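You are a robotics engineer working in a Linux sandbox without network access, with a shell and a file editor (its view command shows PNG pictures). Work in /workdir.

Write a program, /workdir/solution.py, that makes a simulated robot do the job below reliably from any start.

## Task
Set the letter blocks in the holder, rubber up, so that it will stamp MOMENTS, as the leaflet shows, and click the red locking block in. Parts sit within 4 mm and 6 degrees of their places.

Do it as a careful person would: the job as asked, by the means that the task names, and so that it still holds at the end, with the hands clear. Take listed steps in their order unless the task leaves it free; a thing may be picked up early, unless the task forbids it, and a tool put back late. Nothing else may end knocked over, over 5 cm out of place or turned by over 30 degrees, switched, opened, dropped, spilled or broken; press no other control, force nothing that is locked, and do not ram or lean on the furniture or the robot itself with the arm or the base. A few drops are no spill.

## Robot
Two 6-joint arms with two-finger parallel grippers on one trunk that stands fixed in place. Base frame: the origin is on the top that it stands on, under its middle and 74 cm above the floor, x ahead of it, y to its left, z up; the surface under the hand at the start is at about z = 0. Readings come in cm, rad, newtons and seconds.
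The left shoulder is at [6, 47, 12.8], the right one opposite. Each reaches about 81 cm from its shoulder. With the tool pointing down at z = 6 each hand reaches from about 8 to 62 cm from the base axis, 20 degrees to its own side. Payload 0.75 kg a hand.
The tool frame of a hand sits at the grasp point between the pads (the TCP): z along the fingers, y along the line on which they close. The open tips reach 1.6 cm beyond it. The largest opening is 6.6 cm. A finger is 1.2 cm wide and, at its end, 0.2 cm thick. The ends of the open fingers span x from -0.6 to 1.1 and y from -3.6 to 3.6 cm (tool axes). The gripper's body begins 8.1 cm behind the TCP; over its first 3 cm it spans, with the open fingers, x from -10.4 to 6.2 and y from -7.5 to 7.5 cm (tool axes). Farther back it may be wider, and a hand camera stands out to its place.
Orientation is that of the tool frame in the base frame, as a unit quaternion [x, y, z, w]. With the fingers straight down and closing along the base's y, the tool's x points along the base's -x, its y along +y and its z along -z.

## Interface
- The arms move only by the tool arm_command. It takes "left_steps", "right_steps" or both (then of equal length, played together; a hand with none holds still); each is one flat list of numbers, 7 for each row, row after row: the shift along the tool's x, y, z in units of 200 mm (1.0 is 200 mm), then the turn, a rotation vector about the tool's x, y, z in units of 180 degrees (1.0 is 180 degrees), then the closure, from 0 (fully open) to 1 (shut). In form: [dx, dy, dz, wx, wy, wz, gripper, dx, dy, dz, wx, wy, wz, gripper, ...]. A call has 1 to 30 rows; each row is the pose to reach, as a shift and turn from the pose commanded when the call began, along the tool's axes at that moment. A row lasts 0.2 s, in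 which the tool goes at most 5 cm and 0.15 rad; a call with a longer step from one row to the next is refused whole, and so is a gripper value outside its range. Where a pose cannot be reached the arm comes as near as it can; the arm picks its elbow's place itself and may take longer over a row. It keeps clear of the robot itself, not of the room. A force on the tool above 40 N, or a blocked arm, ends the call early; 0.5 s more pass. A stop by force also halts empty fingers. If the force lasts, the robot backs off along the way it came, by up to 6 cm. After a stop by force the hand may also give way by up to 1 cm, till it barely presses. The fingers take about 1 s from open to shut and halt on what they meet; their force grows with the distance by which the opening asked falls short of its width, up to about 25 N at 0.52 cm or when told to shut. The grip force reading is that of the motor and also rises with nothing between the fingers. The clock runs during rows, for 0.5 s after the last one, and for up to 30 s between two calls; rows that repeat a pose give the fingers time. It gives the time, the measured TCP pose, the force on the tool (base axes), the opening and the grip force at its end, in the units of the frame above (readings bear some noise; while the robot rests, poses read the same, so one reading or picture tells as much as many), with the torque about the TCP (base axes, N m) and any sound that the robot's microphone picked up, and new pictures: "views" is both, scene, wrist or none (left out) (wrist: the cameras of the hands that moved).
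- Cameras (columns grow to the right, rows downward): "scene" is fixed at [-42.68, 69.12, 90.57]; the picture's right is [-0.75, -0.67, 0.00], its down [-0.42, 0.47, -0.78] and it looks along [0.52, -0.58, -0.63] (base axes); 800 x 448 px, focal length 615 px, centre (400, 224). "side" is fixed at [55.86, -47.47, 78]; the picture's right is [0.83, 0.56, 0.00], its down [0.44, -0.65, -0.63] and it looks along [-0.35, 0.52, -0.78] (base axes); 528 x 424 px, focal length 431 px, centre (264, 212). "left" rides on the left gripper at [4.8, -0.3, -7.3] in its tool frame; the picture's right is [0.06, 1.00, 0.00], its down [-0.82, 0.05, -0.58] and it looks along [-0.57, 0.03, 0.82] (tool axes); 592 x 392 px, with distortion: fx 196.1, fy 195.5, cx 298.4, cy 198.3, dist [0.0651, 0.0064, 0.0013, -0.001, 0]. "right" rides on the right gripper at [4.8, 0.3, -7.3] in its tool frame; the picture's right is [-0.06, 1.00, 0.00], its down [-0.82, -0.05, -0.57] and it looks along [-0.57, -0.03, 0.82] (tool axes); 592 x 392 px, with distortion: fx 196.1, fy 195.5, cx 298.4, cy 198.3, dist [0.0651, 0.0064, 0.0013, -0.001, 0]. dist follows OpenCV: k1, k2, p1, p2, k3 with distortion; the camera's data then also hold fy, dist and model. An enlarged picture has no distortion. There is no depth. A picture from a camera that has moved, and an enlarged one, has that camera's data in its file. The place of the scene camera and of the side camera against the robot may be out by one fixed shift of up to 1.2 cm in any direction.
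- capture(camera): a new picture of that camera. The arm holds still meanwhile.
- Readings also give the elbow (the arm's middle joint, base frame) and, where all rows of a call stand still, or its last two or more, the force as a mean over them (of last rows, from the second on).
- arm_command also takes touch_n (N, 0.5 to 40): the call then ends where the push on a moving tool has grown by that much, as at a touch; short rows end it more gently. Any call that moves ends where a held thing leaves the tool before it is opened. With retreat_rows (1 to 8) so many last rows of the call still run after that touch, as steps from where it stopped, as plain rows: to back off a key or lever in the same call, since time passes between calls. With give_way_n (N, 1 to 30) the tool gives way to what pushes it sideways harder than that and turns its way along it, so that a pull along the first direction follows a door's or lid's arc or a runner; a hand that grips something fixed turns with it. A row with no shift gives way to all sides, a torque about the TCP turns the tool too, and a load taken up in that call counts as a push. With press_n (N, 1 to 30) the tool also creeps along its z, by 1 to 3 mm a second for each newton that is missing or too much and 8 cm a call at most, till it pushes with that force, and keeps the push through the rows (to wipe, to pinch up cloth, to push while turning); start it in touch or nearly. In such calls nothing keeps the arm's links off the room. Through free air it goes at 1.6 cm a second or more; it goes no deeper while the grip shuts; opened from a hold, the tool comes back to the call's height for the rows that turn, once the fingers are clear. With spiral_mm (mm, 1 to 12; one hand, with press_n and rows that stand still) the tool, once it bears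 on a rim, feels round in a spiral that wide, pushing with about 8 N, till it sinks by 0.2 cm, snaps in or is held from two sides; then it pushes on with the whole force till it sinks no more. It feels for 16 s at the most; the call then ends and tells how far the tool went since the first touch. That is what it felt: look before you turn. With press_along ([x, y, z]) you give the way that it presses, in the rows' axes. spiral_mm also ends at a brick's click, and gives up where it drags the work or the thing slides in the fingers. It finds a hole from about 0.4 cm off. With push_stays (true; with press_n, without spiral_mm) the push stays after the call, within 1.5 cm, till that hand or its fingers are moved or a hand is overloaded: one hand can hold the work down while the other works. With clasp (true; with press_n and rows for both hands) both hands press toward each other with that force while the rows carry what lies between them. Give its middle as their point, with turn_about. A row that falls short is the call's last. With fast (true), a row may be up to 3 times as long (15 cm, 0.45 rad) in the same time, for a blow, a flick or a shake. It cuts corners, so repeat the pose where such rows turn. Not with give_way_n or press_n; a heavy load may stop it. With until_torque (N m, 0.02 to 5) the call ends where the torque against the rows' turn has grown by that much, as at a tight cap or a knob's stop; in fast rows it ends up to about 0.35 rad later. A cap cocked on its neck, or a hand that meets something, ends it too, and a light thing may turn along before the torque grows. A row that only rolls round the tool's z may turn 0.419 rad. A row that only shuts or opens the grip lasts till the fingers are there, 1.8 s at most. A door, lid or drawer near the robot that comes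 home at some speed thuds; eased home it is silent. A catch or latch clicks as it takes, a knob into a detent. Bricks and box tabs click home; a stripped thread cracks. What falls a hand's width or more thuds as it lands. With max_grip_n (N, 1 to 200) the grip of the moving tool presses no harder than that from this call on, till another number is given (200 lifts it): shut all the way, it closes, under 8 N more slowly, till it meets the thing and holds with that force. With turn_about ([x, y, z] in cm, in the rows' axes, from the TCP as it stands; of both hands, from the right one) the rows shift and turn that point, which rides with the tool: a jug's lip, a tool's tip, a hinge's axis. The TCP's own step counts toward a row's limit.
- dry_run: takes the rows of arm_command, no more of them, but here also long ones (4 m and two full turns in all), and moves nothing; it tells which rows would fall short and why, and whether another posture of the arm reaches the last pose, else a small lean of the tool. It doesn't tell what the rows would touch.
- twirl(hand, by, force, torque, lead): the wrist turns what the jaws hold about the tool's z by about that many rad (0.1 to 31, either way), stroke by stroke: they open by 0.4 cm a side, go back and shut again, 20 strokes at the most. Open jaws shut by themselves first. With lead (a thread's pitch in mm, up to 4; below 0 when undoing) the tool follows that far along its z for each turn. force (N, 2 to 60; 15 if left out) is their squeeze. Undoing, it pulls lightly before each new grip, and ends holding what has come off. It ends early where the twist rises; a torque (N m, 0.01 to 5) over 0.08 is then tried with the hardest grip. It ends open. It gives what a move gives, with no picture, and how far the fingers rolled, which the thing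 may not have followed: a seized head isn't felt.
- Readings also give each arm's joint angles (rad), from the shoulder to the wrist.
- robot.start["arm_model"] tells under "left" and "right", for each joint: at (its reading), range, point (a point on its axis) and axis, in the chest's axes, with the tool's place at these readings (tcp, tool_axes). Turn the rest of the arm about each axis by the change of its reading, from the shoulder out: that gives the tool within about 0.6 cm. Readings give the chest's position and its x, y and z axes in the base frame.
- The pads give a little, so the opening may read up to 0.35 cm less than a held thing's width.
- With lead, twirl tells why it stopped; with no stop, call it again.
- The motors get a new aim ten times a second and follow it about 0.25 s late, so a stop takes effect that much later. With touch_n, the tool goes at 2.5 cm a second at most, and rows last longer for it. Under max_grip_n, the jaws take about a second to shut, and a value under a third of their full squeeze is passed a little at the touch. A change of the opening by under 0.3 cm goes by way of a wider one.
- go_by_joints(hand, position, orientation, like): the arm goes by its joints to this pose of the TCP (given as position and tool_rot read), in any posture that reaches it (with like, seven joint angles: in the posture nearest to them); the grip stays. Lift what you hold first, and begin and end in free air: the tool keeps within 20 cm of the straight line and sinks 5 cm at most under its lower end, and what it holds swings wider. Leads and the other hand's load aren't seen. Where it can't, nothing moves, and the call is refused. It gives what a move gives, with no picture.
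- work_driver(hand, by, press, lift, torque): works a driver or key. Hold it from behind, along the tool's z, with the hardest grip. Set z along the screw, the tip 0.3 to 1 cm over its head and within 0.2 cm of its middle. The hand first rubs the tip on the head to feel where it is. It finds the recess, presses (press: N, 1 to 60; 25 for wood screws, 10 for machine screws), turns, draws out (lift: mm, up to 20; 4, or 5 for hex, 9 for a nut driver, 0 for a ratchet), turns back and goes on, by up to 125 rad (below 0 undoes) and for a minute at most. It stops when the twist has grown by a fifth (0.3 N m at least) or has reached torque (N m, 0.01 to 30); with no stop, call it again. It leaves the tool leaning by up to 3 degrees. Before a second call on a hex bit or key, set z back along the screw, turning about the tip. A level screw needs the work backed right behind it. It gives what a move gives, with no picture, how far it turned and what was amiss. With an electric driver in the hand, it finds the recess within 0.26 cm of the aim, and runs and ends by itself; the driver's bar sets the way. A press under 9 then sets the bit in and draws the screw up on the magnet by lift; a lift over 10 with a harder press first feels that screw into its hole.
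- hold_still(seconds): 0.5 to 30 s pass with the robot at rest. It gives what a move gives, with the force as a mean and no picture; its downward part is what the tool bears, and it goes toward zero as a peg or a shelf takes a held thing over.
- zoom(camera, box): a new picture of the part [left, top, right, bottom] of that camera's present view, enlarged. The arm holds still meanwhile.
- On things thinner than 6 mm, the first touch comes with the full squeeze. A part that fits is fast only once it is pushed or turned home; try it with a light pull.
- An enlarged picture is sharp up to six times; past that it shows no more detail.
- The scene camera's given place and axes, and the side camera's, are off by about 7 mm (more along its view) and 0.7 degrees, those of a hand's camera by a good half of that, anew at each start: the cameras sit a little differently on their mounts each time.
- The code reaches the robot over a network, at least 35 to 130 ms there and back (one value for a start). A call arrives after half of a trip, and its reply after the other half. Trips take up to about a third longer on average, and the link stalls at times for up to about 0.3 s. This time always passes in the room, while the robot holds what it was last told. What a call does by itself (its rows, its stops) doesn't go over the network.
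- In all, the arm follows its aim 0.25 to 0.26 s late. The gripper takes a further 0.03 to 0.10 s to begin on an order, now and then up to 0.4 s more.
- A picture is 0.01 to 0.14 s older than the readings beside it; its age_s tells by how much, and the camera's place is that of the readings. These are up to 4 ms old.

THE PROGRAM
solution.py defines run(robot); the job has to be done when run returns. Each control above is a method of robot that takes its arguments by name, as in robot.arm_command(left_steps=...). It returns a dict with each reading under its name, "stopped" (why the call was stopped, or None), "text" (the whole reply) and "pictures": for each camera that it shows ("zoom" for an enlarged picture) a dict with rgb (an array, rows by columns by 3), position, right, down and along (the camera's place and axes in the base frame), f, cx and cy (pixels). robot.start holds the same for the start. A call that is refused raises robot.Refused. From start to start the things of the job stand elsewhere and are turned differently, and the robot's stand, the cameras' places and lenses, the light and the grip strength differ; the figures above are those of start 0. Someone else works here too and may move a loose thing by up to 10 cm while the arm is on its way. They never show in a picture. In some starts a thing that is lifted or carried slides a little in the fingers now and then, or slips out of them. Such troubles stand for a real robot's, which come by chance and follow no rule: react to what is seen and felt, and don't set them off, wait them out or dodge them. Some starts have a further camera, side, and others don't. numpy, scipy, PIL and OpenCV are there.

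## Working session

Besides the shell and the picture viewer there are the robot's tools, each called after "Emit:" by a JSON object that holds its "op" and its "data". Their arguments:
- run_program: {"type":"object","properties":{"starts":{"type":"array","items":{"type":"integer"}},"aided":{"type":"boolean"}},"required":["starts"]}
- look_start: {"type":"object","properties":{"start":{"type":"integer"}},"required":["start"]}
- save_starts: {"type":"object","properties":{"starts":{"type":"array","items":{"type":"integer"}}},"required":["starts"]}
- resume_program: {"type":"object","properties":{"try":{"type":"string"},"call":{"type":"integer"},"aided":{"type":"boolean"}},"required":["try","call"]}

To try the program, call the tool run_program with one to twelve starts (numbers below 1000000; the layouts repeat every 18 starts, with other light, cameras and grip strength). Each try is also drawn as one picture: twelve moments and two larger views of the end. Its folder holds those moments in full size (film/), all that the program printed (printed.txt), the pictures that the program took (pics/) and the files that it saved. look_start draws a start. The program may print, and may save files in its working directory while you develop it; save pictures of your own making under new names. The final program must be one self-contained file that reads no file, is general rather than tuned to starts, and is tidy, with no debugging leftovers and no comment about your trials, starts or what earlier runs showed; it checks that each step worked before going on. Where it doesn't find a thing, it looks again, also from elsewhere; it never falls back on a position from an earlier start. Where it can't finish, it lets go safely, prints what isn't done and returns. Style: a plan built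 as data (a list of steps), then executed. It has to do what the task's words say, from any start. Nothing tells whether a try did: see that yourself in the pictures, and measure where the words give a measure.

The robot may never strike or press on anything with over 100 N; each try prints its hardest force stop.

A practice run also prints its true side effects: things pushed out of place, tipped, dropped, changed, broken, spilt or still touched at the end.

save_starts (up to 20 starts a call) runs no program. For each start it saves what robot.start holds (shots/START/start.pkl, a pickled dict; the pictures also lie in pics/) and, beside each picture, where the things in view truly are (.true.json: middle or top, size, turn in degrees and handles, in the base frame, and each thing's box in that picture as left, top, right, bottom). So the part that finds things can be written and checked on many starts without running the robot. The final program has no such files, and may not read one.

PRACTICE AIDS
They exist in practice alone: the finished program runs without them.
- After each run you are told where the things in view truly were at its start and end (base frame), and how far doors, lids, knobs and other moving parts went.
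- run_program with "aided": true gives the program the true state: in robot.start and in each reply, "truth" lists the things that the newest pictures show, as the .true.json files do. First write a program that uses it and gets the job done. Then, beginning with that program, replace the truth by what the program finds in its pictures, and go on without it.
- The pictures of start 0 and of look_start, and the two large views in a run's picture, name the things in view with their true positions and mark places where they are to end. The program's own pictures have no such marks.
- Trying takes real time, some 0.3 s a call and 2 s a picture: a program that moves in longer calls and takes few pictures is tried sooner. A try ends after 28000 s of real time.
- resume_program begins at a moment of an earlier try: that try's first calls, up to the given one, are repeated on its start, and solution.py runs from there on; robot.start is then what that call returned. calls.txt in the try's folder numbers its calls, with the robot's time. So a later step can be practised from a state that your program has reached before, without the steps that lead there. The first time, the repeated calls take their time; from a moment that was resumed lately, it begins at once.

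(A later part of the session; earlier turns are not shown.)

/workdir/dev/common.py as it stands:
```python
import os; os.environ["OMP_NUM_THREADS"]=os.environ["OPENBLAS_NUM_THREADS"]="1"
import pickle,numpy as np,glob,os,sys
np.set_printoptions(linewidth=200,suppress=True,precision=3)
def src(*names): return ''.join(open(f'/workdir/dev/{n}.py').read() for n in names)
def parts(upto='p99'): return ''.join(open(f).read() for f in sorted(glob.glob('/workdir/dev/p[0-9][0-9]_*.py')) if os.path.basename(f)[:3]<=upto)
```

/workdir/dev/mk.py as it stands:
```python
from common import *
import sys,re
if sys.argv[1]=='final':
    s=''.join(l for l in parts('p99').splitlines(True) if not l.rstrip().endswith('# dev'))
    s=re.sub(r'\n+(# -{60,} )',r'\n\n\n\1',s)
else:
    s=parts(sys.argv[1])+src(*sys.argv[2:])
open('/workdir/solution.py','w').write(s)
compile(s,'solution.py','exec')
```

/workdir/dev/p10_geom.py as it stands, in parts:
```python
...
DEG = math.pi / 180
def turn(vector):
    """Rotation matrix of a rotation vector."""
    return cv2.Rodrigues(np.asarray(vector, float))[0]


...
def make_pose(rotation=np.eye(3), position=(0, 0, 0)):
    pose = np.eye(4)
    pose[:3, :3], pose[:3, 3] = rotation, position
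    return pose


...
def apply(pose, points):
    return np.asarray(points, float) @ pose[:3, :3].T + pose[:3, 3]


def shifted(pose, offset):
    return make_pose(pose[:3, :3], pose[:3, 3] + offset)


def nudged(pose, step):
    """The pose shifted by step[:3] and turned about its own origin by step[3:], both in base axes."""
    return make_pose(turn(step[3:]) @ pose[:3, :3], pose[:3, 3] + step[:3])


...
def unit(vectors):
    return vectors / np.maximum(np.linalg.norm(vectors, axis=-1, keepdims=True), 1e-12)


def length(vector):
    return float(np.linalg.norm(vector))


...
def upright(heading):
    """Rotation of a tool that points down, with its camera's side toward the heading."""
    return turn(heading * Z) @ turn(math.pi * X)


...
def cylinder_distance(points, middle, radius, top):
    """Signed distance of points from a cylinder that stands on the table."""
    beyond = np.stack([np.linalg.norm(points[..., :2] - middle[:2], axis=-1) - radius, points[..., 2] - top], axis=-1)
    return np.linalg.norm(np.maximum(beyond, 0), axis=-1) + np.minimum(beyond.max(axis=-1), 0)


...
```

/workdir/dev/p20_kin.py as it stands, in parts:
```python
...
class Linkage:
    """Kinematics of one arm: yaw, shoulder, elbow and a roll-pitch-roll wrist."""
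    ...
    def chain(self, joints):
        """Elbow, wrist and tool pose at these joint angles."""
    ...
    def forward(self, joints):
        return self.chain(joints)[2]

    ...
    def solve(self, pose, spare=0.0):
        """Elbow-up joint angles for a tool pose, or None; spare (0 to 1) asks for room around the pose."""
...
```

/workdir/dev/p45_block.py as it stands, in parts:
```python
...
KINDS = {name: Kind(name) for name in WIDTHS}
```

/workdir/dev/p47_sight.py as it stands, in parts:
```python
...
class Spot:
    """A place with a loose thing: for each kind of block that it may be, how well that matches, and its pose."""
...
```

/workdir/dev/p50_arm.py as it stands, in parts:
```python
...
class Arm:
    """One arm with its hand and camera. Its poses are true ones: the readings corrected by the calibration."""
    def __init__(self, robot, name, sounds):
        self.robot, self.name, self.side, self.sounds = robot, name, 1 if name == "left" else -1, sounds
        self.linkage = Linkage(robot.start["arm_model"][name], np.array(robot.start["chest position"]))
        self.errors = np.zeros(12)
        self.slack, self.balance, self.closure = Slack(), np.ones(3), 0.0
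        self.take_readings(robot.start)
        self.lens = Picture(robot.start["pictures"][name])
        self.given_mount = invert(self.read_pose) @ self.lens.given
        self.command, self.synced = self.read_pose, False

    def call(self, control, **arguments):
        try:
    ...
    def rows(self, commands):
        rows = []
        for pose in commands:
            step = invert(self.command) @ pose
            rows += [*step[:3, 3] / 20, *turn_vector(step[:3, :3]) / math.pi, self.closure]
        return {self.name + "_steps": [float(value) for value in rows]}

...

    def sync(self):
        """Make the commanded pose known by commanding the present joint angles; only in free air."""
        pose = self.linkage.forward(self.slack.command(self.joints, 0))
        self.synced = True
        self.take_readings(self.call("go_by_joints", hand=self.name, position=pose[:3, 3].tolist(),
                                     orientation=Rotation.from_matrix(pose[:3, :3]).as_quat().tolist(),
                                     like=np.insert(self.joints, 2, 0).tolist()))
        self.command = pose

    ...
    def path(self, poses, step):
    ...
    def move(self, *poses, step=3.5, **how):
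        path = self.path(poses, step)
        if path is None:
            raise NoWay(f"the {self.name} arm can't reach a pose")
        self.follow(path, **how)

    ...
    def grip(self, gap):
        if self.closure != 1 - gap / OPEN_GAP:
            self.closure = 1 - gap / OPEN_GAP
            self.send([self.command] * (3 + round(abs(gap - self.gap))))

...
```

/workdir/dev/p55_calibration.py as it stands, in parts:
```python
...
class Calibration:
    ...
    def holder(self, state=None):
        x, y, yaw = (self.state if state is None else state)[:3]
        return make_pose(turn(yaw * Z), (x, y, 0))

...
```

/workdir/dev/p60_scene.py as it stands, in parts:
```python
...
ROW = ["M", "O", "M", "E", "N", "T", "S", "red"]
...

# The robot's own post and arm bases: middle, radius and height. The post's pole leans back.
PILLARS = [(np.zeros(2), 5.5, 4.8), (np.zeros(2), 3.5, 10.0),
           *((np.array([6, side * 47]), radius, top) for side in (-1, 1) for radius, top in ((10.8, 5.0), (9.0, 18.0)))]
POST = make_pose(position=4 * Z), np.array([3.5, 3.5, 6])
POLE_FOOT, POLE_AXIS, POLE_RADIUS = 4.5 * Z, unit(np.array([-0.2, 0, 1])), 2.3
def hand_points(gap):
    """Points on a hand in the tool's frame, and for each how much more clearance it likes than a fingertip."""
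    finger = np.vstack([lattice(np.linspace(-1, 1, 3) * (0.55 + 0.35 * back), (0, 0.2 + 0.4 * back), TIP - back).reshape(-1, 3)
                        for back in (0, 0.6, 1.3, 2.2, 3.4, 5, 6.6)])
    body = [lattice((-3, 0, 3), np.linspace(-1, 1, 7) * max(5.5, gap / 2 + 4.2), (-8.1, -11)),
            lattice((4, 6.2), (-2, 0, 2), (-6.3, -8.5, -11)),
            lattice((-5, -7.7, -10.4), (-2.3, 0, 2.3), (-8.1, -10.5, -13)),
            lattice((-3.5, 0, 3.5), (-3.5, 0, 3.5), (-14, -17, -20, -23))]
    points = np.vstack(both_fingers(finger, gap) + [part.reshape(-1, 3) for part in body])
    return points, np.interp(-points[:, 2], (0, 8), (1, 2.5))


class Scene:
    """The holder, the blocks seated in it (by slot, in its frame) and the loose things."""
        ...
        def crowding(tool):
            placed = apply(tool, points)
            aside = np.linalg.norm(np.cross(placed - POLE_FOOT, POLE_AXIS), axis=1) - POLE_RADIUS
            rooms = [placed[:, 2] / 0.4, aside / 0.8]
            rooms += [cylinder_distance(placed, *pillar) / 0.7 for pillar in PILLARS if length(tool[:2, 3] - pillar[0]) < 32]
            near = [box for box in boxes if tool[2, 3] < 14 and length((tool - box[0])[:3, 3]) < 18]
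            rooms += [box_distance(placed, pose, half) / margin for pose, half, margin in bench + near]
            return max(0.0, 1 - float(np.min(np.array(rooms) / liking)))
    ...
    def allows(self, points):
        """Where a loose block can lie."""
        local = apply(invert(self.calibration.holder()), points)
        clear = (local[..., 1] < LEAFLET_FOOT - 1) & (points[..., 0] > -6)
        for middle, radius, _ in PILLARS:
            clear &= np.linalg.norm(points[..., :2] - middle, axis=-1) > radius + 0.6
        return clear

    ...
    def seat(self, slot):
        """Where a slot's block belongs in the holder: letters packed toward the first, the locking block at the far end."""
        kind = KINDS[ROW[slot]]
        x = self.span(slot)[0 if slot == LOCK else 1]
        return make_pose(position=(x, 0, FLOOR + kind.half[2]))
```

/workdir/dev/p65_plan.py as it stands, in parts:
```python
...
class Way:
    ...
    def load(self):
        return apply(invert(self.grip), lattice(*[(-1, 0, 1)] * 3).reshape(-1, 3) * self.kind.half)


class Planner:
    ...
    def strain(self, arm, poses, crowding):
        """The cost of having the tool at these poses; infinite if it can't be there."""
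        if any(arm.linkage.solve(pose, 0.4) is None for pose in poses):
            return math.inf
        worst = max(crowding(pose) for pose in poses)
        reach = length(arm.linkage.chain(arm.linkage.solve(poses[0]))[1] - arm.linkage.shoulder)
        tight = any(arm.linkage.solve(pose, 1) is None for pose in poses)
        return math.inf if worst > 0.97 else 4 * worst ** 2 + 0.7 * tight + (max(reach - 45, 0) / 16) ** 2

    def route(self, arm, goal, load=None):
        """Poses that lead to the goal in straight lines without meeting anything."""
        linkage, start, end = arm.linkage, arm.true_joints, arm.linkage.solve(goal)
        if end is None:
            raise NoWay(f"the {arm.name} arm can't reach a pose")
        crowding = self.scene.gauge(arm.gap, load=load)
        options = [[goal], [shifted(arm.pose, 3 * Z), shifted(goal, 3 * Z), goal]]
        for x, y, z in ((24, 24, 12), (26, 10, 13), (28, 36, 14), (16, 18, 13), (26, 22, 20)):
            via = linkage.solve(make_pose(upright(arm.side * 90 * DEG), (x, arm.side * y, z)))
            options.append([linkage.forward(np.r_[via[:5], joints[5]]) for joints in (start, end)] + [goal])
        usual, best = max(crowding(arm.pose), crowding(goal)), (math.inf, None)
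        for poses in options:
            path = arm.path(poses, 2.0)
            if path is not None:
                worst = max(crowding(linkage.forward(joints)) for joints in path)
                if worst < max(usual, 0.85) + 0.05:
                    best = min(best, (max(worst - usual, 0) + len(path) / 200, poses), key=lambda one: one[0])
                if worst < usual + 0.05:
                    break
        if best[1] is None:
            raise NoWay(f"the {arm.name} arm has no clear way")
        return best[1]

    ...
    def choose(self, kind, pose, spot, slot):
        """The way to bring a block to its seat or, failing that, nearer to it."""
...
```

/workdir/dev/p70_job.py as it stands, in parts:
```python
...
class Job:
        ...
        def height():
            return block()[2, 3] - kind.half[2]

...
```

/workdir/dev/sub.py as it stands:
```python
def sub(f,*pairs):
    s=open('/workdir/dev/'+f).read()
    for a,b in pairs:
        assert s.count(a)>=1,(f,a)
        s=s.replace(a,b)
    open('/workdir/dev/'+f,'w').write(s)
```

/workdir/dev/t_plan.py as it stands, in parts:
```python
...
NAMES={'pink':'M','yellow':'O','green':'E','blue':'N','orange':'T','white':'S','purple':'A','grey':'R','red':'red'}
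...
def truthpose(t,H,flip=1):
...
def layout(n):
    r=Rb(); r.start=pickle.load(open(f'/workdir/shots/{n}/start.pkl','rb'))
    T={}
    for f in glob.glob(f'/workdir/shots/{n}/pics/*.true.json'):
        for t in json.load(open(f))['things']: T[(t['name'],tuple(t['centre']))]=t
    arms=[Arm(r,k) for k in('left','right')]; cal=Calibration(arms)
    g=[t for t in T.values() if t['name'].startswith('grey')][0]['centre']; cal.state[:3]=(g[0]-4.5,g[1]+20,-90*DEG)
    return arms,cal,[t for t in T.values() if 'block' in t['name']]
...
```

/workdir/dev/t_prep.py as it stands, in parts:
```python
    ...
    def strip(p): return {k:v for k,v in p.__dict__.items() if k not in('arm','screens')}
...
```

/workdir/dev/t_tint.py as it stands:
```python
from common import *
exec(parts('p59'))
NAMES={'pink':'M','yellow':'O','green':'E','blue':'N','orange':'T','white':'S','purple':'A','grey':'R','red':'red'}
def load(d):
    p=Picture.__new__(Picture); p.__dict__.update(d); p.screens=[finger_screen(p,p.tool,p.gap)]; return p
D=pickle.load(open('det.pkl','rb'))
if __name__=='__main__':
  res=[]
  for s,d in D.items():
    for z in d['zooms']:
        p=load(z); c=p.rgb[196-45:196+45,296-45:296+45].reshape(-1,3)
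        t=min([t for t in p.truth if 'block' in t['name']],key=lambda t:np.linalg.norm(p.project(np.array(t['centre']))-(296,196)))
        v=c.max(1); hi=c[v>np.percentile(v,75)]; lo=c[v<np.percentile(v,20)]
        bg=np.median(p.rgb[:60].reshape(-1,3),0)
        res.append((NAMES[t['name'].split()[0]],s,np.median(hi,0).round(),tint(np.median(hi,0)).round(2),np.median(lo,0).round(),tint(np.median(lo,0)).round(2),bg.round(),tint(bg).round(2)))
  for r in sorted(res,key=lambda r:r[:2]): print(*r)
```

```bash
cd /workdir/dev; cat t_dry.py t_dry2.py; grep -l dry_run e*.py; cat $(grep -l dry_run e*.py | tail -1) | head -60
```

```text
from common import *
import re
exec(parts('p59'))
out=pickle.load(open('/workdir/runs/014_start4/dry.pkl','rb'))
print(len(out))
res=[]
for poses,gap,text in out:
    m=re.search(r'\(row (\d+): ([^;]*)',text)
    base=poses[0][1,3]>23
    i=int(m.group(1))-1 if m else len(poses)-1
    P=poses[max(i-1,0)] if m else poses[-1]
    f,b=hand_points(gap); pts=apply(P,np.vstack([f,b])); c=np.array([6,47]) if base else 0
    r=np.linalg.norm(pts[:,:2]-c,axis=1); r=np.where(pts[:,2]<-0.0,99,r); j=r.argmin()
    lo=np.where(pts[:,2]<4.5,r,99).min()
    res.append((int(base),bool(m),round(r[j],1),round(pts[j,2],1),round(lo,1),np.vstack([f,b])[j].round(1).tolist(),round(gap,1),i,m.group(2)[-12:] if m else ''))
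for r in sorted(res):
    if r[1] and r[7]>0: print(r[0],*r[2:5],*r[5],'g',r[6],'' if 'body' in r[8] else r[8],end=' | ')
print();print('free',[(r[0],float(r[2]),float(r[3])) for r in sorted(res) if not r[1] and r[2]<(9 if r[0] else 5)])
from t_tint import *
import re
out=pickle.load(open('/workdir/runs/014_start4/dry.pkl','rb'))
S=[]
for poses,gap,text in out:
    m=re.search(r'\(row (\d+): ([^;]*)',text)
    if poses[0][1,3]>23 or not m or int(m.group(1))<2: continue
    f,b=hand_points(gap); S.append(apply(poses[int(m.group(1))-2],np.vstack([f,b])))
def cyl(p,r,top): 
    d=np.stack([np.hypot(p[:,0],p[:,1])-r,p[:,2]-top],1); return np.linalg.norm(np.maximum(d,0),axis=1)+np.minimum(d.max(1),0)
def post(p,q):
    ax=unit(np.array([q[0],q[1],1])); v=p-np.array([0,0,q[2]]); t=np.maximum(v@ax,0)
    return np.minimum(np.minimum(np.linalg.norm(v-np.outer(t,ax),axis=1)-q[3],cyl(p,q[4],q[5])),cyl(p,q[6],q[7]))
from scipy.optimize import least_squares
r=min((least_squares(lambda q:[post(p,q).min() for p in S],[l,0,7,2.5,5.5,4.8,3.4,9.3],loss='soft_l1',f_scale=.3,bounds=([-1,-.01,3,2,5,3,2,6],[0,.01,12,4,6,6,5,12])) for l in(-.15,-.3,-.5)),key=lambda r:r.cost)
print(r.x,np.percentile(r.fun,[0,5,25,50,75,95,100]))
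q=r.x; ims=[]
for n in (3,4,10,15):
    d=pickle.load(open(f'/workdir/shots/{n}/start.pkl','rb'))['pictures']['scene']; p=Picture(d); im=d['rgb'].copy()
    for t in (0,6,12,18,24,30,36):
        a=np.linspace(0,6.3,40); cv2.polylines(im,[np.int32(p.project(q[2]*Z+t*np.array([q[0],q[1],1])+q[3]*np.c_[np.cos(a),np.sin(a),0*a]))],False,(255,255,0),1)
    ims.append(im[:,350:] if n!=10 else im[:,:450])
from PIL import Image
Image.fromarray(np.hstack(ims)).resize((1350,336)).save('/tmp/a.png')
e1.py
e11.py

def run(robot):
    import re,pickle
    arms=[Arm(robot,n) for n in('left','right')]
    for arm in arms: arm.sync()
    park=lambda a: make_pose(upright(a.side*90*DEG),(27,a.side*44,22))
    for arm in arms: arm.move(park(arm))
    arm=arms[0]; arm.move(make_pose(upright(90*DEG),(22,18,12)))
    rng=np.random.default_rng(1); out=[]
    for n in range(170):
        if n==110: arm.grip(3.5)
        base=n%5==4
        az=rng.uniform(0,100)*DEG if not base else rng.uniform(-110,0)*DEG
        d=turn(az*Z)@X; c=np.array([6,47,0.]) if base else np.zeros(3)
        hd=rng.uniform(-math.pi,math.pi); tilt=rng.choice([0,0,15,30,45,60])*DEG; ta=az+rng.uniform(-1,1)
        R=upright(hd,turn(ta*Z)@Y*tilt); z=rng.choice([3,3,8,14])
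        poses=[make_pose(R,c+d*r+z*Z) for r in np.arange(17,2.4,-0.5)+(7 if base else 0)]
        ok=[arm.linkage.solve(p,0.2) is not None for p in poses]
        if not all(ok[:20]): continue
        poses=poses[:(ok+[False]).index(False)]
        try: r=robot.dry_run(**arm.rows(poses))
        except robot.Refused as e: print('ref',str(e)[:80]); continue
        out.append((poses,arm.gap,r['text']))
    pickle.dump(out,open('dry.pkl','wb'))
    for o in out[:3]: print(o[2][:500])
```

View /workdir/runs/022_start7/film.png

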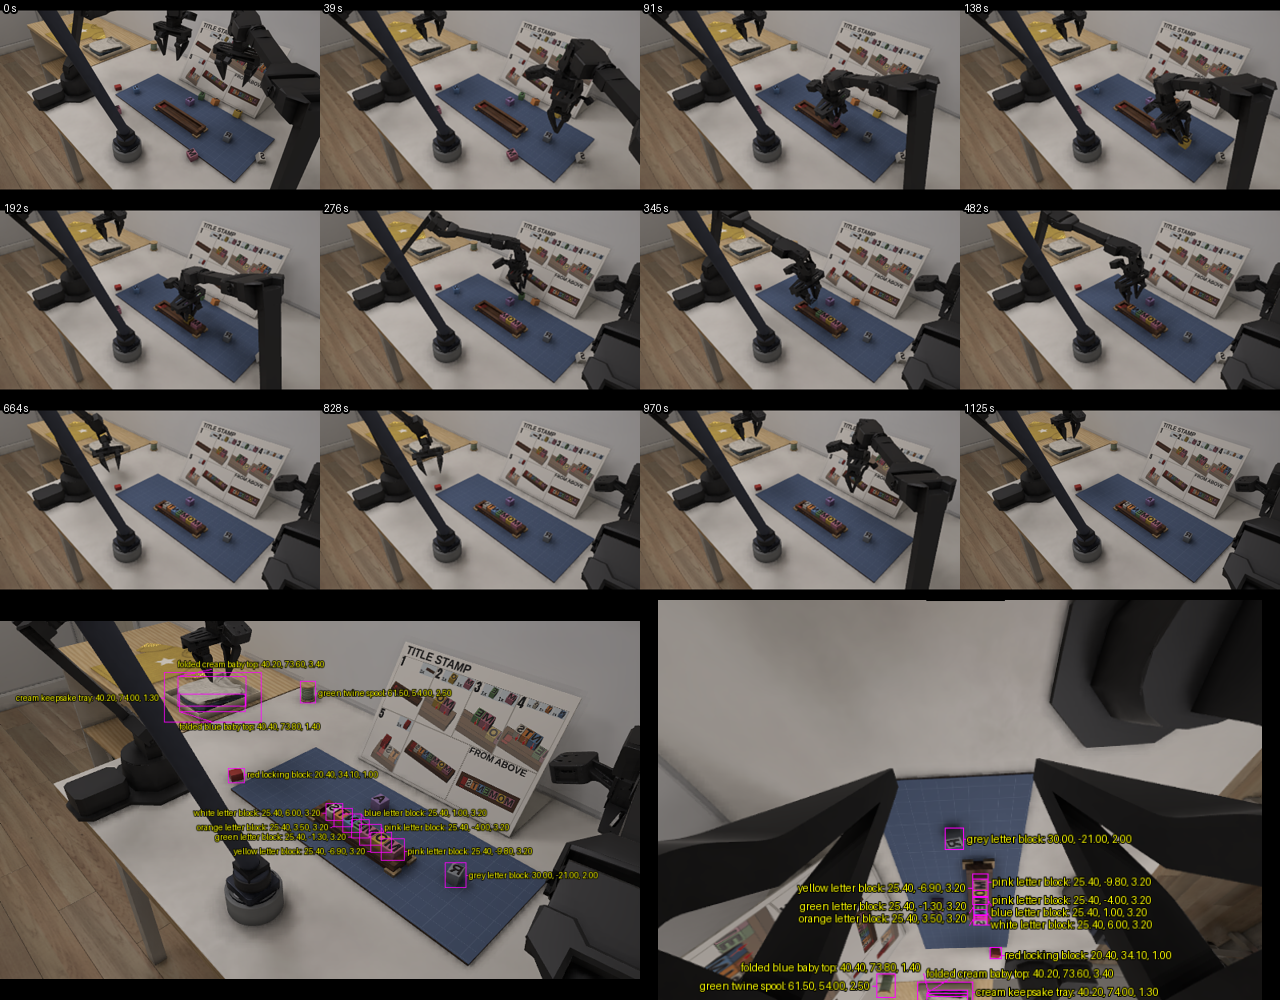

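```bash
cd /workdir/dev; cat > e12.py <<'EOF'

def run(robot):
    import re,pickle
    arms=[Arm(robot,n,[]) for n in('left','right')]
    for arm in arms: arm.sync()
    park=lambda a: make_pose(upright(a.side*90*DEG),(27,a.side*44,22))
    for arm in arms: arm.move(park(arm))
    rng=np.random.default_rng(2); out=[]
    for arm,count in zip(arms,(600,150)):
        arm.move(make_pose(upright(arm.side*90*DEG),(28,arm.side*28,12)))
        n=0
        while n<count:
            if n==count//2: arm.grip(4.4)
            az=rng.uniform(-105,5)*DEG*arm.side
            d=turn(az*Z)@X; c=np.array([6,47.*arm.side,0.])
            hd=rng.uniform(-math.pi,math.pi); tilt=rng.uniform(0,55)*DEG; ta=rng.uniform(-math.pi,math.pi)
            R=turn(turn(ta*Z)@Y*tilt)@upright(hd); z=rng.choice([2,2,3,5,8,12,20])
            poses=[make_pose(R,c+d*r+z*Z) for r in np.arange(34,9,-1.0)]
            ok=[arm.linkage.solve(p,0.2) is not None for p in poses]
            if not all(ok[:6]): continue
            poses=poses[:(ok+[False]).index(False)]
            lead=arm.path([poses[0]],3.5)
            if lead is None: continue
            lead=[arm.linkage.forward(lead[int(i)]) for i in np.linspace(0,len(lead)-1,6)[1:-1]]
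            n+=1
            try: r=robot.dry_run(**arm.rows(lead+poses))
            except robot.Refused as e: print('ref',str(e)[:80]); continue
            out.append((arm.name,lead+poses,arm.gap,r['text']))
        arm.move(park(arm))
    pickle.dump((out,robot.start),open('dry.pkl','wb'))
    for o in out[:3]: print(o[3][:400])
EOF
python mk.py p50 e12
```

```text
(no output)
```

Emit:
{"op": "run_program", "data": {"starts": [7], "aided": true}}

```text
start 7: the program ran to its end; ended at 74 s after 760 calls; force stops 0; side effects: none; picture: runs/023_start7/film.png
truly, at the start (base frame, cm): pink letter block middle [14.5, -17.4, 1.6], turned -111.0 degrees; yellow letter block middle [44.5, -16.0, 1.8], turned 96.0 degrees; pink letter block middle [9.8, 20.1, 1.4], turned 70.0 degrees; green letter block middle [42.9, 1.6, 2.0], turned -71.0 degrees; blue letter block middle [24.6, 25.5, 2.0], turned -26.0 degrees; orange letter block middle [44.2, -4.9, 1.9], turned -105.0 degrees; white letter block middle [30.3, -34.1, 1.8], turned -45.0 degrees; red locking block middle [20.4, 34.1, 1.0], turned -109.0 degrees; grey letter block middle [30.0, -21.0, 2.0], turned -78.0 degrees; letter stamp holder middle [25.5, -1.0, 1.8], turned -90.0 degrees; purple letter block middle [36.0, 2.5, 2.0], turned -95.0 degrees; blue project board middle [30.0, -1.0, 0.7], turned -90.0 degrees; title stamp leaflet middle [57.6, -0.7, 13.3], turned -89.0 degrees
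truly, at the end (base frame, cm): pink letter block middle [14.5, -17.4, 1.6], turned -111.0 degrees; yellow letter block middle [44.5, -16.0, 1.8], turned 96.0 degrees; pink letter block middle [9.8, 20.1, 1.4], turned 70.0 degrees; green letter block middle [42.9, 1.6, 2.0], turned -71.0 degrees; blue letter block middle [24.6, 25.5, 2.0], turned -26.0 degrees; orange letter block middle [44.2, -4.9, 1.9], turned -105.0 degrees; white letter block middle [30.3, -34.1, 1.8], turned -45.0 degrees; red locking block middle [20.4, 34.1, 1.0], turned -109.0 degrees; grey letter block middle [30.0, -21.0, 2.0], turned -78.0 degrees; folded cream baby top middle [40.2, 73.6, 3.4], turned -89.0 degrees; folded blue baby top middle [40.4, 73.8, 1.4], turned -91.0 degrees; cream keepsake tray middle [40.2, 74.0, 1.3], turned -90.0 degrees; green twine spool middle [61.5, 54.0, 2.5], turned 90.0 degrees; pink twine spool middle [62.5, -55.0, 2.5], turned 90.0 degrees
left hand would fall short: row 28, 29 (row 28: the arm would meet the robot's body; short by 0.4 cm and 0.0 rad; no clear posture reaches the last pose from here)
left hand would fall short: row 24, 25, 26 (row 24: the arm would meet the robot's body; short by 0.9 cm and 0.0 rad; no clear posture reaches the last pose from here)
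left hand would fall short: row 25, 26, 27, 28 (row 25: the arm would meet the robot's body; short by 1.3 cm and 0.0 rad; no clear posture reaches the last pose from here)
```

```bash
cd /workdir/dev; cat > t_self.py <<'EOF'
from common import *
import re,collections
exec(parts('p69'))
out,start=pickle.load(open('/workdir/runs/023_start7/dry.pkl','rb'))
L={n:Linkage(start['arm_model'][n],np.array(start['chest position'])) for n in('left','right')}
why=collections.Counter(); HIT=[]; FREE=[]
for name,poses,gap,text in out:
    m=re.search(r'\(row (\d+): ([^;]*); short by ([\d.]+) cm and ([\d.]+) rad',text)
    why[m.group(2) if m else text[:40]]+=1
    if not m: FREE+=[(name,p,gap) for p in poses[4:]]; continue
    i=int(m.group(1))-1
    if i<5 or 'body' not in m.group(2): continue
    FREE+=[(name,p,gap) for p in poses[4:i-1]]
    d=unit(poses[i-1][:3,3]-poses[i][:3,3])
    HIT.append((name,shifted(poses[i],d*float(m.group(3))),gap,float(m.group(3)),float(m.group(4))))
if __name__=='__main__':
    print(why,len(HIT),len(FREE))
    import matplotlib; matplotlib.use('Agg'); import matplotlib.pyplot as plt
EOF
python t_self.py 2>&1 | tail -3
```

```text
    import matplotlib; matplotlib.use('Agg'); import matplotlib.pyplot as plt
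    ^^^^^^^^^^^^^^^^^
ModuleNotFoundError: No module named 'matplotlib'
```

```bash
cd /workdir/dev; sed -i '/matplotlib/d' t_self.py; cat >> t_self.py <<'EOF'
    rows=[]
    for name,p,gap,s,a in HIT:
        q=L[name].solve(p)
        if q is None: continue
        pts,_=hand_points(gap); w=apply(p,pts); c=np.array([6,47*(1 if name=='left' else -1)])
        d=np.minimum(cylinder_distance(w,c,10.8,5),cylinder_distance(w,c,9,18)); j=d.argmin()
        e,wr,_=L[name].chain(q); sh=L[name].shoulder
        t=np.clip((w-sh)@unit(e-sh),0,31); du=np.linalg.norm(w-sh-np.outer(t,unit(e-sh)),axis=1); k=du.argmin()
        rows.append((round(d[j],1),pts[j].round(1).tolist(),round(w[j,2],1),round(du[k],1),pts[k].round(0).tolist(),round(t[k]),q[1:5].round(2).tolist(),s,a))
    rows.sort(key=lambda r:-r[0])
    print(np.percentile([r[0] for r in rows],[0,5,25,50,75,95,100]))
    for r in rows[:120:3]: print(*r)
EOF
python t_self.py
```

```text
Counter({"the arm would meet the robot's body": 372, 'every row is in reach': 287, 'joint 6 at its end (1 is at the shoulder)': 90, "the arm can't take that pose from this posture": 1}) 356 11317
[-5.  -2.2 -0.3  0.6  1.2  2.1  3.4]
3.4 [3.0, -6.4, -8.1] 7.9 12.6 [3.0, -6.0, -11.0] 0 [-0.2, 2.66, -0.65, 0.79] 0.5 0.0
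2.9 [3.0, 6.4, -8.1] 7.1 13.3 [0.0, 6.0, -11.0] 1 [0.01, 2.61, -0.85, 1.1] 0.5 0.0
2.6 [-2.9, -5.0, -5.0] 5.4 12.6 [-3.0, -6.0, -11.0] 0 [-0.08, 2.62, -0.71, 0.97] 0.5 0.0
2.4 [-0.6, -2.4, 1.6] 6.5 12.6 [6.0, -2.0, -6.0] 6 [-0.04, 2.36, -0.21, 1.55] 0.6 0.0
2.3 [3.0, -6.4, -11.0] 9.7 11.7 [3.0, -6.0, -11.0] 0 [-0.19, 2.73, -0.96, 0.86] 0.3 0.0
2.2 [3.0, -6.4, -8.1] 6.7 12.6 [3.0, -6.0, -11.0] 0 [-0.01, 2.67, 0.93, 1.0] 0.7 0.0
2.1 [-2.9, -5.0, -5.0] 6.4 11.3 [-10.0, -2.0, -13.0] 3 [-0.24, 2.67, 0.47, 0.84] 0.4 0.0
2.0 [-0.6, -3.5, 1.6] 9.0 11.6 [-1.0, -4.0, 2.0] 0 [0.09, 2.28, 0.05, 1.66] 1.0 0.0
2.0 [-2.9, -5.0, -5.0] 5.5 12.6 [0.0, -6.0, -8.0] 0 [-0.03, 2.58, -0.57, 1.08] 0.6 0.0
1.9 [-3.5, -3.5, -20.0] 18.9 10.6 [-4.0, -4.0, -23.0] 8 [-0.28, 2.79, 0.96, 0.62] 0.6 0.0
1.8 [-3.0, -7.5, -8.1] 11.5 10.8 [-3.0, -8.0, -8.0] 0 [-0.3, 2.62, 0.01, 0.89] 0.5 0.0
1.8 [6.2, -2.0, -11.0] 11.2 10.9 [6.0, -2.0, -11.0] 0 [-0.37, 2.79, 0.8, 0.66] 0.6 0.0
1.7 [-10.4, -2.3, -8.1] 10.4 10.9 [-10.0, -2.0, -10.0] 3 [0.14, 2.5, -0.72, 1.17] 1.3 0.0
1.7 [6.2, 0.0, -6.3] 6.5 10.6 [3.0, -8.0, -11.0] 5 [-0.02, 2.65, 0.81, 1.26] 1.1 0.0
1.6 [0.0, -3.3, 1.6] 6.4 12.7 [1.0, -4.0, 0.0] 0 [0.19, 2.29, 0.04, 1.56] 0.5 0.0
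1.6 [6.2, -2.0, -6.3] 8.6 10.9 [3.0, -8.0, -11.0] 5 [-0.09, 2.65, 0.78, 1.22] 0.9 0.0
1.6 [2.9, 5.0, -5.0] 5.7 12.0 [3.0, 6.0, -11.0] 1 [0.16, 2.61, -0.82, 1.19] 0.4 0.0
1.5 [0.8, -3.7, 1.0] 5.1 10.9 [3.0, -8.0, -8.0] 2 [-0.19, 2.5, -0.25, 1.2] 1.2 0.0
1.5 [1.3, 3.3, -0.6] 4.7 11.3 [3.0, 6.0, -8.0] 1 [-0.13, 2.54, 0.26, 1.13] 0.5 0.0
1.5 [3.0, -7.5, -8.1] 6.3 12.0 [-3.0, -7.0, -11.0] 2 [0.03, 2.61, -0.82, 1.07] 0.9 0.0
1.4 [0.6, 3.3, 1.6] 5.8 11.5 [1.0, -4.0, 2.0] 0 [0.05, 2.34, 0.08, 1.64] 0.6 0.0
1.4 [-2.9, -5.0, -5.0] 13.2 10.2 [-3.0, -6.0, -8.0] 4 [-0.07, 2.52, 0.53, 1.5] 0.7 0.0
1.4 [3.0, 6.4, -8.1] 6.2 11.6 [6.0, 2.0, -11.0] 0 [-0.09, 2.71, 0.92, 1.02] 0.8 0.0
1.3 [0.6, -3.5, 1.6] 5.8 13.3 [-3.0, -6.0, -5.0] 5 [0.15, 2.3, 0.17, 1.51] 0.5 0.0
1.3 [-1.7, 4.9, -1.8] 5.2 12.0 [0.0, 8.0, -8.0] 2 [0.05, 2.5, 0.5, 1.24] 0.7 0.0
1.3 [3.0, -6.4, -8.1] 10.2 10.4 [3.0, -6.0, -11.0] 0 [-0.31, 2.67, 0.11, 0.82] 1.1 0.0
1.3 [3.0, 6.4, -8.1] 10.3 10.6 [3.0, 6.0, -8.0] 0 [-0.05, 2.6, -0.67, 1.28] 0.6 0.0
1.3 [3.0, -6.4, -8.1] 10.1 10.3 [3.0, -6.0, -11.0] 0 [-0.35, 2.69, 0.0, 0.79] 0.8 0.0
1.2 [0.0, 7.5, -8.1] 10.3 10.2 [0.0, 8.0, -11.0] 0 [-0.29, 2.66, 0.19, 0.82] 0.5 0.0
1.2 [0.6, -3.5, 1.6] 3.3 11.9 [6.0, -2.0, -6.0] 3 [-0.01, 2.44, -0.31, 1.38] 0.8 0.0
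1.2 [-1.7, -3.7, -1.8] 4.8 11.5 [0.0, -6.0, -8.0] 0 [-0.12, 2.57, -0.37, 1.14] 0.4 0.0
1.2 [3.0, 7.5, -11.0] 12.5 10.3 [3.0, 7.0, -11.0] 0 [-0.3, 2.67, -0.13, 0.74] 0.7 0.0
1.1 [0.0, -7.5, -11.0] 11.8 10.2 [0.0, -8.0, -11.0] 0 [-0.33, 2.71, 0.31, 0.69] 0.9 0.0
1.1 [-1.7, -3.7, -1.8] 4.4 11.4 [-10.0, -2.0, -8.0] 5 [0.09, 2.52, 0.47, 1.23] 0.4 0.0
1.1 [-10.4, 0.0, -13.0] 11.3 10.2 [-10.0, 0.0, -13.0] 0 [-0.3, 2.69, -0.42, 0.43] 0.5 0.0
1.1 [6.2, 2.0, -6.3] 8.3 10.6 [6.0, 2.0, -8.0] 0 [-0.26, 2.67, 0.33, 0.92] 0.9 0.0
1.1 [6.2, -2.0, -11.0] 11.3 10.2 [6.0, -2.0, -11.0] 0 [-0.42, 2.77, 0.18, 0.59] 0.6 0.0
1.0 [6.2, 2.0, -6.3] 8.0 10.6 [6.0, 2.0, -8.0] 0 [-0.27, 2.68, -0.35, 0.91] 0.8 0.0
1.0 [0.6, 3.3, 1.6] 3.9 12.2 [6.0, 0.0, -6.0] 4 [0.05, 2.39, 0.06, 1.46] 1.1 0.0
1.0 [1.7, 3.7, -1.8] 5.0 11.3 [3.0, 6.0, -8.0] 0 [-0.11, 2.55, -0.19, 1.08] 1.1 0.0
```

```bash
cd /workdir/dev; cat > t_self2.py <<'EOF'
from t_self import *
from scipy.optimize import least_squares
print([ (int(m.group(1)),len(p)) for n,p,g,t in out for m in [re.search(r'\(row (\d+): joint',t)] if m][:30])
def prep(S): return [(name,p,gap,np.array([6,47*(1 if name=='left' else -1)])) for name,p,gap,*_ in S]
H=prep(HIT); F=prep(FREE[::7])
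def pts(gap,rail):
    P,_=hand_points(gap); P=P.copy(); m=(P[:,2]<-8)&(P[:,2]>-11.5)&(np.abs(P[:,0])<3.1)&(np.abs(P[:,1])>5.4); P[m,1]=np.sign(P[m,1])*max(rail,abs(P[m,1]).max()); return P
def dist(S,q):
    c={g:pts(g,q[4]) for g in {s[2] for s in S}}
    return np.array([np.minimum(cylinder_distance(w,m,q[0],q[1]),cylinder_distance(w,m,q[2],q[3])).min() for n,p,g,m in S for w in [apply(p,c[g])]])
for rail in (0,7.5):
    r=least_squares(lambda q:dist(H,np.r_[q,rail]),[11.5,6,10,18],loss='soft_l1',f_scale=.5)
    print(rail,r.x,np.percentile(r.fun,[0,5,25,50,75,95,99,100]))
    print('free',np.percentile(dist(F,np.r_[r.x,rail]),[0,0.5,1,2,5]))
q=np.r_[r.x,7.5]; d=dist(H,q)
for i in np.argsort(-d)[:12]:
    n,p,g,m=H[i]; w=apply(p,pts(g,7.5)); dd=np.minimum(cylinder_distance(w,m,q[0],q[1]),cylinder_distance(w,m,q[2],q[3])); j=dd.argmin()
    print(round(d[i],1),pts(g,7.5)[j].round(1),'z',round(w[j,2],1),'az',round(math.atan2(w[j,1]-m[1],w[j,0]-6)/DEG),round(g,1),L[n].solve(p).round(2),HIT[i][3])
for run,c in (('022_start7',336),('022_start12',275)):
    r=pickle.load(open(f'../runs/{run}/log.pkl','rb'))[c][2]
    p=make_pose(Rotation.from_quat(r['left_tool_rot']).as_matrix(),r['left_position'])
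    S=[('left',p,r['left_finger_gap'],np.array([6,47]))]; print(run,dist(S,q),dist(S,[10.8,5,9,18,0]))
EOF
python t_self2.py
```

```text
[(4, 13), (4, 26), (4, 19), (5, 23), (5, 18), (5, 29), (4, 29), (5, 29), (5, 29), (4, 14), (4, 29), (5, 29), (5, 29), (5, 29), (5, 29), (5, 29), (4, 16), (5, 10), (4, 29), (4, 17), (3, 17), (5, 29), (5, 29), (4, 12), (5, 29), (5, 16), (5, 25), (5, 18), (5, 29), (5, 29)]
0 [11.31   8.163  7.947  1.87 ] [-1.591 -0.945 -0.352  0.007  0.326  0.851  1.749  9.008]
free [-0.884 -0.038  0.109  0.497  1.384]
7.5 [11.265  8.126  7.303 10.514] [-1.546 -0.902 -0.368 -0.01   0.332  0.706  1.012  6.774]
free [-0.847 -0.015  0.144  0.473  1.283]
6.8 [ 0.6 -3.5  1.6] z 17.2 az -66 6.6 [-0.6  -0.77  2.57  0.64  2.06 -2.91] 0.5
6.1 [-0.6  3.5  1.6] z 16.4 az 1 6.6 [-1.62 -0.97  2.56  0.63  2.05 -0.27] 0.4
1.1 [-2.9  6.1 -5. ] z 6.4 az -93 6.6 [ 1.62 -0.28  2.65  0.24  0.76  1.46] 1.1
1.1 [-10.4  -2.3 -13. ] z 8.9 az -26 6.6 [ 0.71 -0.02  2.62 -1.2   0.84 -1.64] 0.9
1.0 [ 0.   7.5 -8.1] z 9.1 az 77 4.4 [ 1.46 -0.33  2.69  0.12  0.67 -1.94] 1.2
0.9 [ 2.9 -6.1 -5. ] z 6.4 az -34 6.6 [ 0.73 -0.39  2.71 -0.3   0.66 -0.73] 0.8
0.9 [0.6 2.4 1.6] z 4.8 az -32 4.4 [ 0.77  0.03  2.38 -0.03  1.43  0.47] 1.1
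0.8 [-3.  -7.5 -8.1] z 8.9 az -33 6.6 [ 0.13  0.01  2.61  0.84  1.1  -2.92] 0.4
0.8 [ 1.7  2.2 -1.8] z 7.1 az 38 4.4 [ 0.59 -0.33  2.59 -0.07  1.17 -0.07] 0.5
0.8 [-10.4   0.  -10.5] z 8.2 az -53 6.6 [ 1.25 -0.03  2.6  -1.01  0.84 -2.07] 1.0
0.8 [ 0.  -7.5 -8.1] z 7.7 az 21 6.6 [-0.59 -0.02  2.6   0.71  1.04 -2.68] 0.4
0.8 [ 0.6 -2.4  1.6] z 7.2 az -44 4.4 [ 0.97 -0.04  2.36 -0.21  1.55 -0.26] 0.6
022_start7 [-0.001] [2.34]
022_start12 [0.363] [1.333]
```

```bash
cd /workdir/dev; cat > /tmp/ed2.py <<'EOF'
from sub import sub
sub('p60_scene.py',
("""# The robot's own post and arm bases: middle, radius and height. The post's pole leans back.
PILLARS = [(np.zeros(2), 5.5, 4.8), (np.zeros(2), 3.5, 10.0),
           *((np.array([6, side * 47]), radius, top) for side in (-1, 1) for radius, top in ((10.8, 5.0), (9.0, 18.0)))]
""","""# The robot's post and arm bases: middle and radius of their feet, and the pillars that a hand must keep out of.
FEET = [(np.zeros(2), 5.5), (np.array([6, 47]), 10.8), (np.array([6, -47]), 10.8)]
PILLARS = [(FEET[0][0], 5.5, 4.8), (FEET[0][0], 3.5, 10.0),
           *((middle, radius, top) for middle, _ in FEET[1:] for radius, top in ((12.4, 9.2), (10.3, 19.0)))]
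"""),
("for middle, radius, _ in PILLARS:","for middle, radius in FEET:"),
("np.linspace(-1, 1, 7) * max(5.5, gap / 2 + 4.2)","np.linspace(-7.5, 7.5, 7)"))
sub('p50_arm.py',
("self.command, self.synced = self.read_pose, False\n\n    def call","self.command, self.synced, self.stops = self.read_pose, False, []\n\n    def call"),
("""                self.command, self.synced = self.read_pose, False
                raise""","""                self.command, self.synced = self.read_pose, False
                self.stops.append(self.true_joints)
                raise"""),
("""    def sync(self):""","""    def stops_near(self, path):
        \"\"\"How many times the arm was stopped in about one of these postures.\"\"\"
        return sum(np.abs(np.array(path) - stop).max(axis=1).min() < 0.2 for stop in self.stops)

    def sync(self):"""))
sub('p65_plan.py',
("""        if any(arm.linkage.solve(pose, 0.4) is None for pose in poses):
            return math.inf
        worst = max(crowding(pose) for pose in poses)
        reach = length(arm.linkage.chain(arm.linkage.solve(poses[0]))[1] - arm.linkage.shoulder)
        tight = any(arm.linkage.solve(pose, 1) is None for pose in poses)
        return math.inf if worst > 0.97 else 4 * worst ** 2 + 0.7 * tight + (max(reach - 45, 0) / 16) ** 2
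""","""        postures = [arm.linkage.solve(pose, 0.4) for pose in poses]
        if any(joints is None for joints in postures) or (worst := max(map(crowding, poses))) > 0.97:
            return math.inf
        reach = length(arm.linkage.chain(postures[0])[1] - arm.linkage.shoulder)
        tight = any(arm.linkage.solve(pose, 1) is None for pose in poses)
        return 4 * worst ** 2 + 0.7 * tight + (max(reach - 45, 0) / 16) ** 2 + 3 * arm.stops_near(postures)
"""),
("""                worst = max(crowding(linkage.forward(joints)) for joints in path)
                if worst < max(usual, 0.85) + 0.05:
                    best = min(best, (max(worst - usual, 0) + len(path) / 200, poses), key=lambda one: one[0])
                if worst < usual + 0.05:
                    break
""","""                worst, stops = max(crowding(linkage.forward(joints)) for joints in path), arm.stops_near(path)
                if worst < max(usual, 0.85) + 0.05:
                    best = min(best, (max(worst - usual, 0) + len(path) / 200 + stops, poses), key=lambda one: one[0])
                if worst < usual + 0.05 and not stops:
                    break
"""))
EOF
PYTHONPATH=. python /tmp/ed2.py; cat t_plan.py
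```

```text
from common import *
import json,time
exec(parts('p69'))
NAMES={'pink':'M','yellow':'O','green':'E','blue':'N','orange':'T','white':'S','purple':'A','grey':'R','red':'red'}
class Rb: pass
def truthpose(t,H,flip=1):
    c=np.array(t['centre'],float); R=turn(t['yaw']*DEG*Z)
    if t['tilt']>60: R=R@turn(flip*90*DEG*Y)
    else:
        c[2]-=0.1*(t['name'][:3]!='red')
        if t['tilt']>3:
            L=apply(invert(H),c)[:2]-BOARD_MIDDLE; ax=np.argmax(np.abs(L)-BOARD); out=H[:3,ax]*np.sign(L[ax])
            R=turn(np.cross(Z,out)*t['tilt']*DEG)@R
    return make_pose(R,c)
def layout(n):
    r=Rb(); r.start=pickle.load(open(f'/workdir/shots/{n}/start.pkl','rb'))
    T={}
    for f in glob.glob(f'/workdir/shots/{n}/pics/*.true.json'):
        for t in json.load(open(f))['things']: T[(t['name'],tuple(t['centre']))]=t
    arms=[Arm(r,k) for k in('left','right')]; cal=Calibration(arms)
    g=[t for t in T.values() if t['name'].startswith('grey')][0]['centre']; cal.state[:3]=(g[0]-4.5,g[1]+20,-90*DEG)
    return arms,cal,[t for t in T.values() if 'block' in t['name']]
def pitch(tool): return np.degrees(math.acos(min(1,-tool[2,2])))
if __name__=='__main__':
  for n in map(int,sys.argv[1:]):
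    arms,cal,T=layout(n); sc=Scene(cal); sc.surveyed=True; P=Planner(arms,sc); out=[]; t0=time.time()
    sc.spots=[Spot({KINDS[NAMES[t['name'].split()[0]]]:(1,truthpose(t,cal.holder()))}) for t in T]
    for slot,name in enumerate(ROW):
        k=KINDS[name]; spot=[s for s in sc.spots if k in s.guesses][0]; txt=name+':'
        for flip in ((0,1) if spot.best[2][2,2]<0.5 else (0,)):
          pose=spot.best[2]@(OVERTURN if flip else np.eye(4))
          if flip and abs(pose[2,0])<.5: pose=spot.best[2]@make_pose(turn(math.pi*Y))
          if flip: pose=spot.best[2]@make_pose(turn(math.pi*X)); txt+='|'
          if not P.views(pose[:3,3],[],[]): txt+='NOVIEW'
          for _ in range(4):
            try: w=P.choose(k,pose,spot,slot)
            except Setback as e: txt+='FAIL'; break
            txt+=f"{w.arm.name[0]}{w.cost:.1f}/{pitch(w.pose@w.grip):.0f}"
            if w.rest is None: break
            txt+='>'; pose=settled(k,w.rest)
        sc.spots.remove(spot); sc.seated[slot]=sc.seat(slot); out.append(txt)
    print(n,f'{time.time()-t0:.0f}s',' '.join(out),flush=True)
```

```bash
cd /workdir/dev; (timeout 560 python t_plan.py 0 1 2 3 4 5 6 7 8 > /tmp/p1.txt 2>&1 &) ; timeout 560 python t_plan.py 9 10 11 12 13 14 15 16 17 > /tmp/p2.txt 2>&1; sleep 5; cat /tmp/p1.txt /tmp/p2.txt
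```

```text
Traceback (most recent call last):
  File "/workdir/dev/t_plan.py", line 26, in <module>
    arms,cal,T=layout(n); sc=Scene(cal); sc.surveyed=True; P=Planner(arms,sc); out=[]; t0=time.time()
               ~~~~~~^^^
  File "/workdir/dev/t_plan.py", line 20, in layout
    arms=[Arm(r,k) for k in('left','right')]; cal=Calibration(arms)
          ~~~^^^^^
TypeError: Arm.__init__() missing 1 required positional argument: 'sounds'
Traceback (most recent call last):
  File "/workdir/dev/t_plan.py", line 26, in <module>
    arms,cal,T=layout(n); sc=Scene(cal); sc.surveyed=True; P=Planner(arms,sc); out=[]; t0=time.time()
               ~~~~~~^^^
  File "/workdir/dev/t_plan.py", line 20, in layout
    arms=[Arm(r,k) for k in('left','right')]; cal=Calibration(arms)
          ~~~^^^^^
TypeError: Arm.__init__() missing 1 required positional argument: 'sounds'
```

```bash
cd /workdir/dev; sed -i "s/Arm(r,k)/Arm(r,k,[])/" t_plan.py; timeout 560 python t_plan.py 0 1 2 3 4 5 6 7 8 > /tmp/p1.txt 2>&1 & timeout 560 python t_plan.py 9 10 11 12 13 14 15 16 17 > /tmp/p2.txt 2>&1; wait; cat /tmp/p1.txt /tmp/p2.txt
```

```text
0 5s M:r0.2/0 O:r0.1/0 M:l0.4/6 E:r0.1/6 N:r0.2/6 T:r0.4/6 S:l0.1/0 red:r2.4/12
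1 16s M:r0.0/18 O:l0.4/24 M:l0.2/6 E:r0.0/0 N:l0.5/12 T:r1.2/6 S:r1.8/32>l0.0/0 red:l1.0/36>l0.0/0|l0.4/12>l0.7/42>l0.0/0
2 6s M:r0.0/13 O:l0.6/6 M:l0.4/6 E:r0.1/6 N:l0.1/6 T:l0.2/13>l0.1/0 S:r0.5/6 red:l0.1/0
3 3s M:r0.0/0 O:l1.2/18 M:l0.8/21 E:r0.0/0 N:r0.3/16 T:l0.2/6 S:l0.3/0 red:r0.9/6
4 8s M:r0.4/0 O:l2.0/18 M:l1.0/28 E:r0.2/0 N:l0.6/6 T:l0.6/6 S:l0.4/6 red:l1.1/36>l0.2/6|l0.8/42>l0.2/6
5 7s M:l0.6/6 O:r0.0/0 M:l0.5/6 E:r4.0/43 N:l0.3/18>l0.2/6 T:l0.0/0 S:r0.3/6 red:r0.5/6
6 7s M:r0.7/18 O:l1.1/27>r0.0/0 M:l1.5/17 E:r0.0/0 N:r0.0/0 T:r0.0/0 S:r0.1/0 red:r0.2/6
7 21s M:r0.0/10 O:r0.1/12>r0.0/0 M:l0.4/6 E:l0.8/12 N:l0.1/6 T:r1.0/25>l0.1/0 S:r0.5/21 red:l1.0/36>l0.0/0|l0.4/12>l0.7/42>l0.0/0
8 3s M:r0.0/10 O:l1.7/18 M:l0.4/17 E:r0.3/6 N:l0.1/6 T:l0.1/0 S:r0.9/6 red:l0.2/6
9 3s M:r0.0/0 O:l0.5/12 M:l0.3/6 E:r1.6/17 N:l1.6/24 T:r0.3/6 S:l0.0/0 red:l0.0/0
10 4s M:r0.0/17 O:r1.0/12 M:l1.0/12 E:r0.1/0 N:r0.4/6 T:r0.8/0 S:l0.3/6 red:l0.9/12
11 5s M:r0.0/0 O:r0.0/0 M:r0.3/0 E:r0.0/0 N:r0.5/6 T:l0.2/6 S:r0.2/19 red:l0.1/0
12 16s M:r0.0/0 O:l0.9/12 M:r0.9/12 E:r0.1/6 N:l0.3/6 T:r0.1/0 S:r0.1/6 red:r2.2/24>l0.7/42>l0.0/0|r2.1/42>l0.0/0
13 16s M:l0.9/12 O:r1.2/18 M:l0.4/6 E:r0.2/0 N:l0.2/6 T:r2.0/36>l0.1/0|r2.0/6>l0.7/42>l0.1/0 S:r0.5/6 red:r0.8/12
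14 4s M:r0.0/0 O:r0.3/0 M:l1.0/12 E:l2.8/24 N:l0.5/14 T:r0.2/17 S:l0.3/0 red:l0.5/6
15 20s M:l0.7/31>r0.0/0 O:r0.2/6>r0.0/0 M:l0.3/6 E:r1.1/24>r0.0/0 N:l0.0/0 T:r0.2/0 S:r0.3/6 red:l0.3/0>l0.7/42>l0.0/0|l1.0/36>l0.0/0
16 7s M:r0.3/18>r0.3/12 O:r0.0/0 M:l0.7/6 E:r0.0/0 N:l0.2/6 T:r0.0/0 S:r0.6/30>l0.1/0 red:l0.0/0
17 4s M:r0.0/0 O:l0.6/6 M:l0.4/32 E:r0.1/6 N:r0.2/6 T:r1.1/12 S:l0.0/0 red:l0.1/15
```

```bash
cd /workdir/dev; python mk.py p99 rec; cat > t_plan2.py <<'EOF'
from t_plan import *
rng=np.random.default_rng(0)
for n in map(int,sys.argv[1:]):
    arms,cal,T=layout(n); base=cal.state[:3].copy(); res={}
    for rep in range(6):
        cal.state[:3]=base+rng.normal(size=3)*[.4,.4,.01]
        sc=Scene(cal); sc.surveyed=True; P=Planner(arms,sc); off=np.r_[cal.state[:2]-base[:2],0]
        sc.spots=[Spot({KINDS[NAMES[t['name'].split()[0]]]:(1,nudged(shifted(truthpose(t,cal.holder()),off),rng.normal(size=6)*[.3,.3,.1,.02,.02,.04]))}) for t in T]
        for slot,name in enumerate(ROW):
            k=KINDS[name]; spot=[s for s in sc.spots if k in s.guesses][0]
            try: w=P.choose(k,spot.best[2],spot,slot); c=f"{w.cost:.1f}"+('' if w.rest is None else '>')
            except Setback: c='FAIL'
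            res.setdefault((slot,name),[]).append(c)
            sc.spots.remove(spot); sc.seated[slot]=sc.seat(slot)
    print(n,{k:v for k,v in res.items() if any(c=='FAIL' or float(c.strip('>'))>2.5 for c in v)},flush=True)
EOF
nohup python t_plan2.py 5 6 15 14 12 0 9 13 4 8 1 16 > /tmp/p3.txt 2>&1 &
```

```text
(no output)
```

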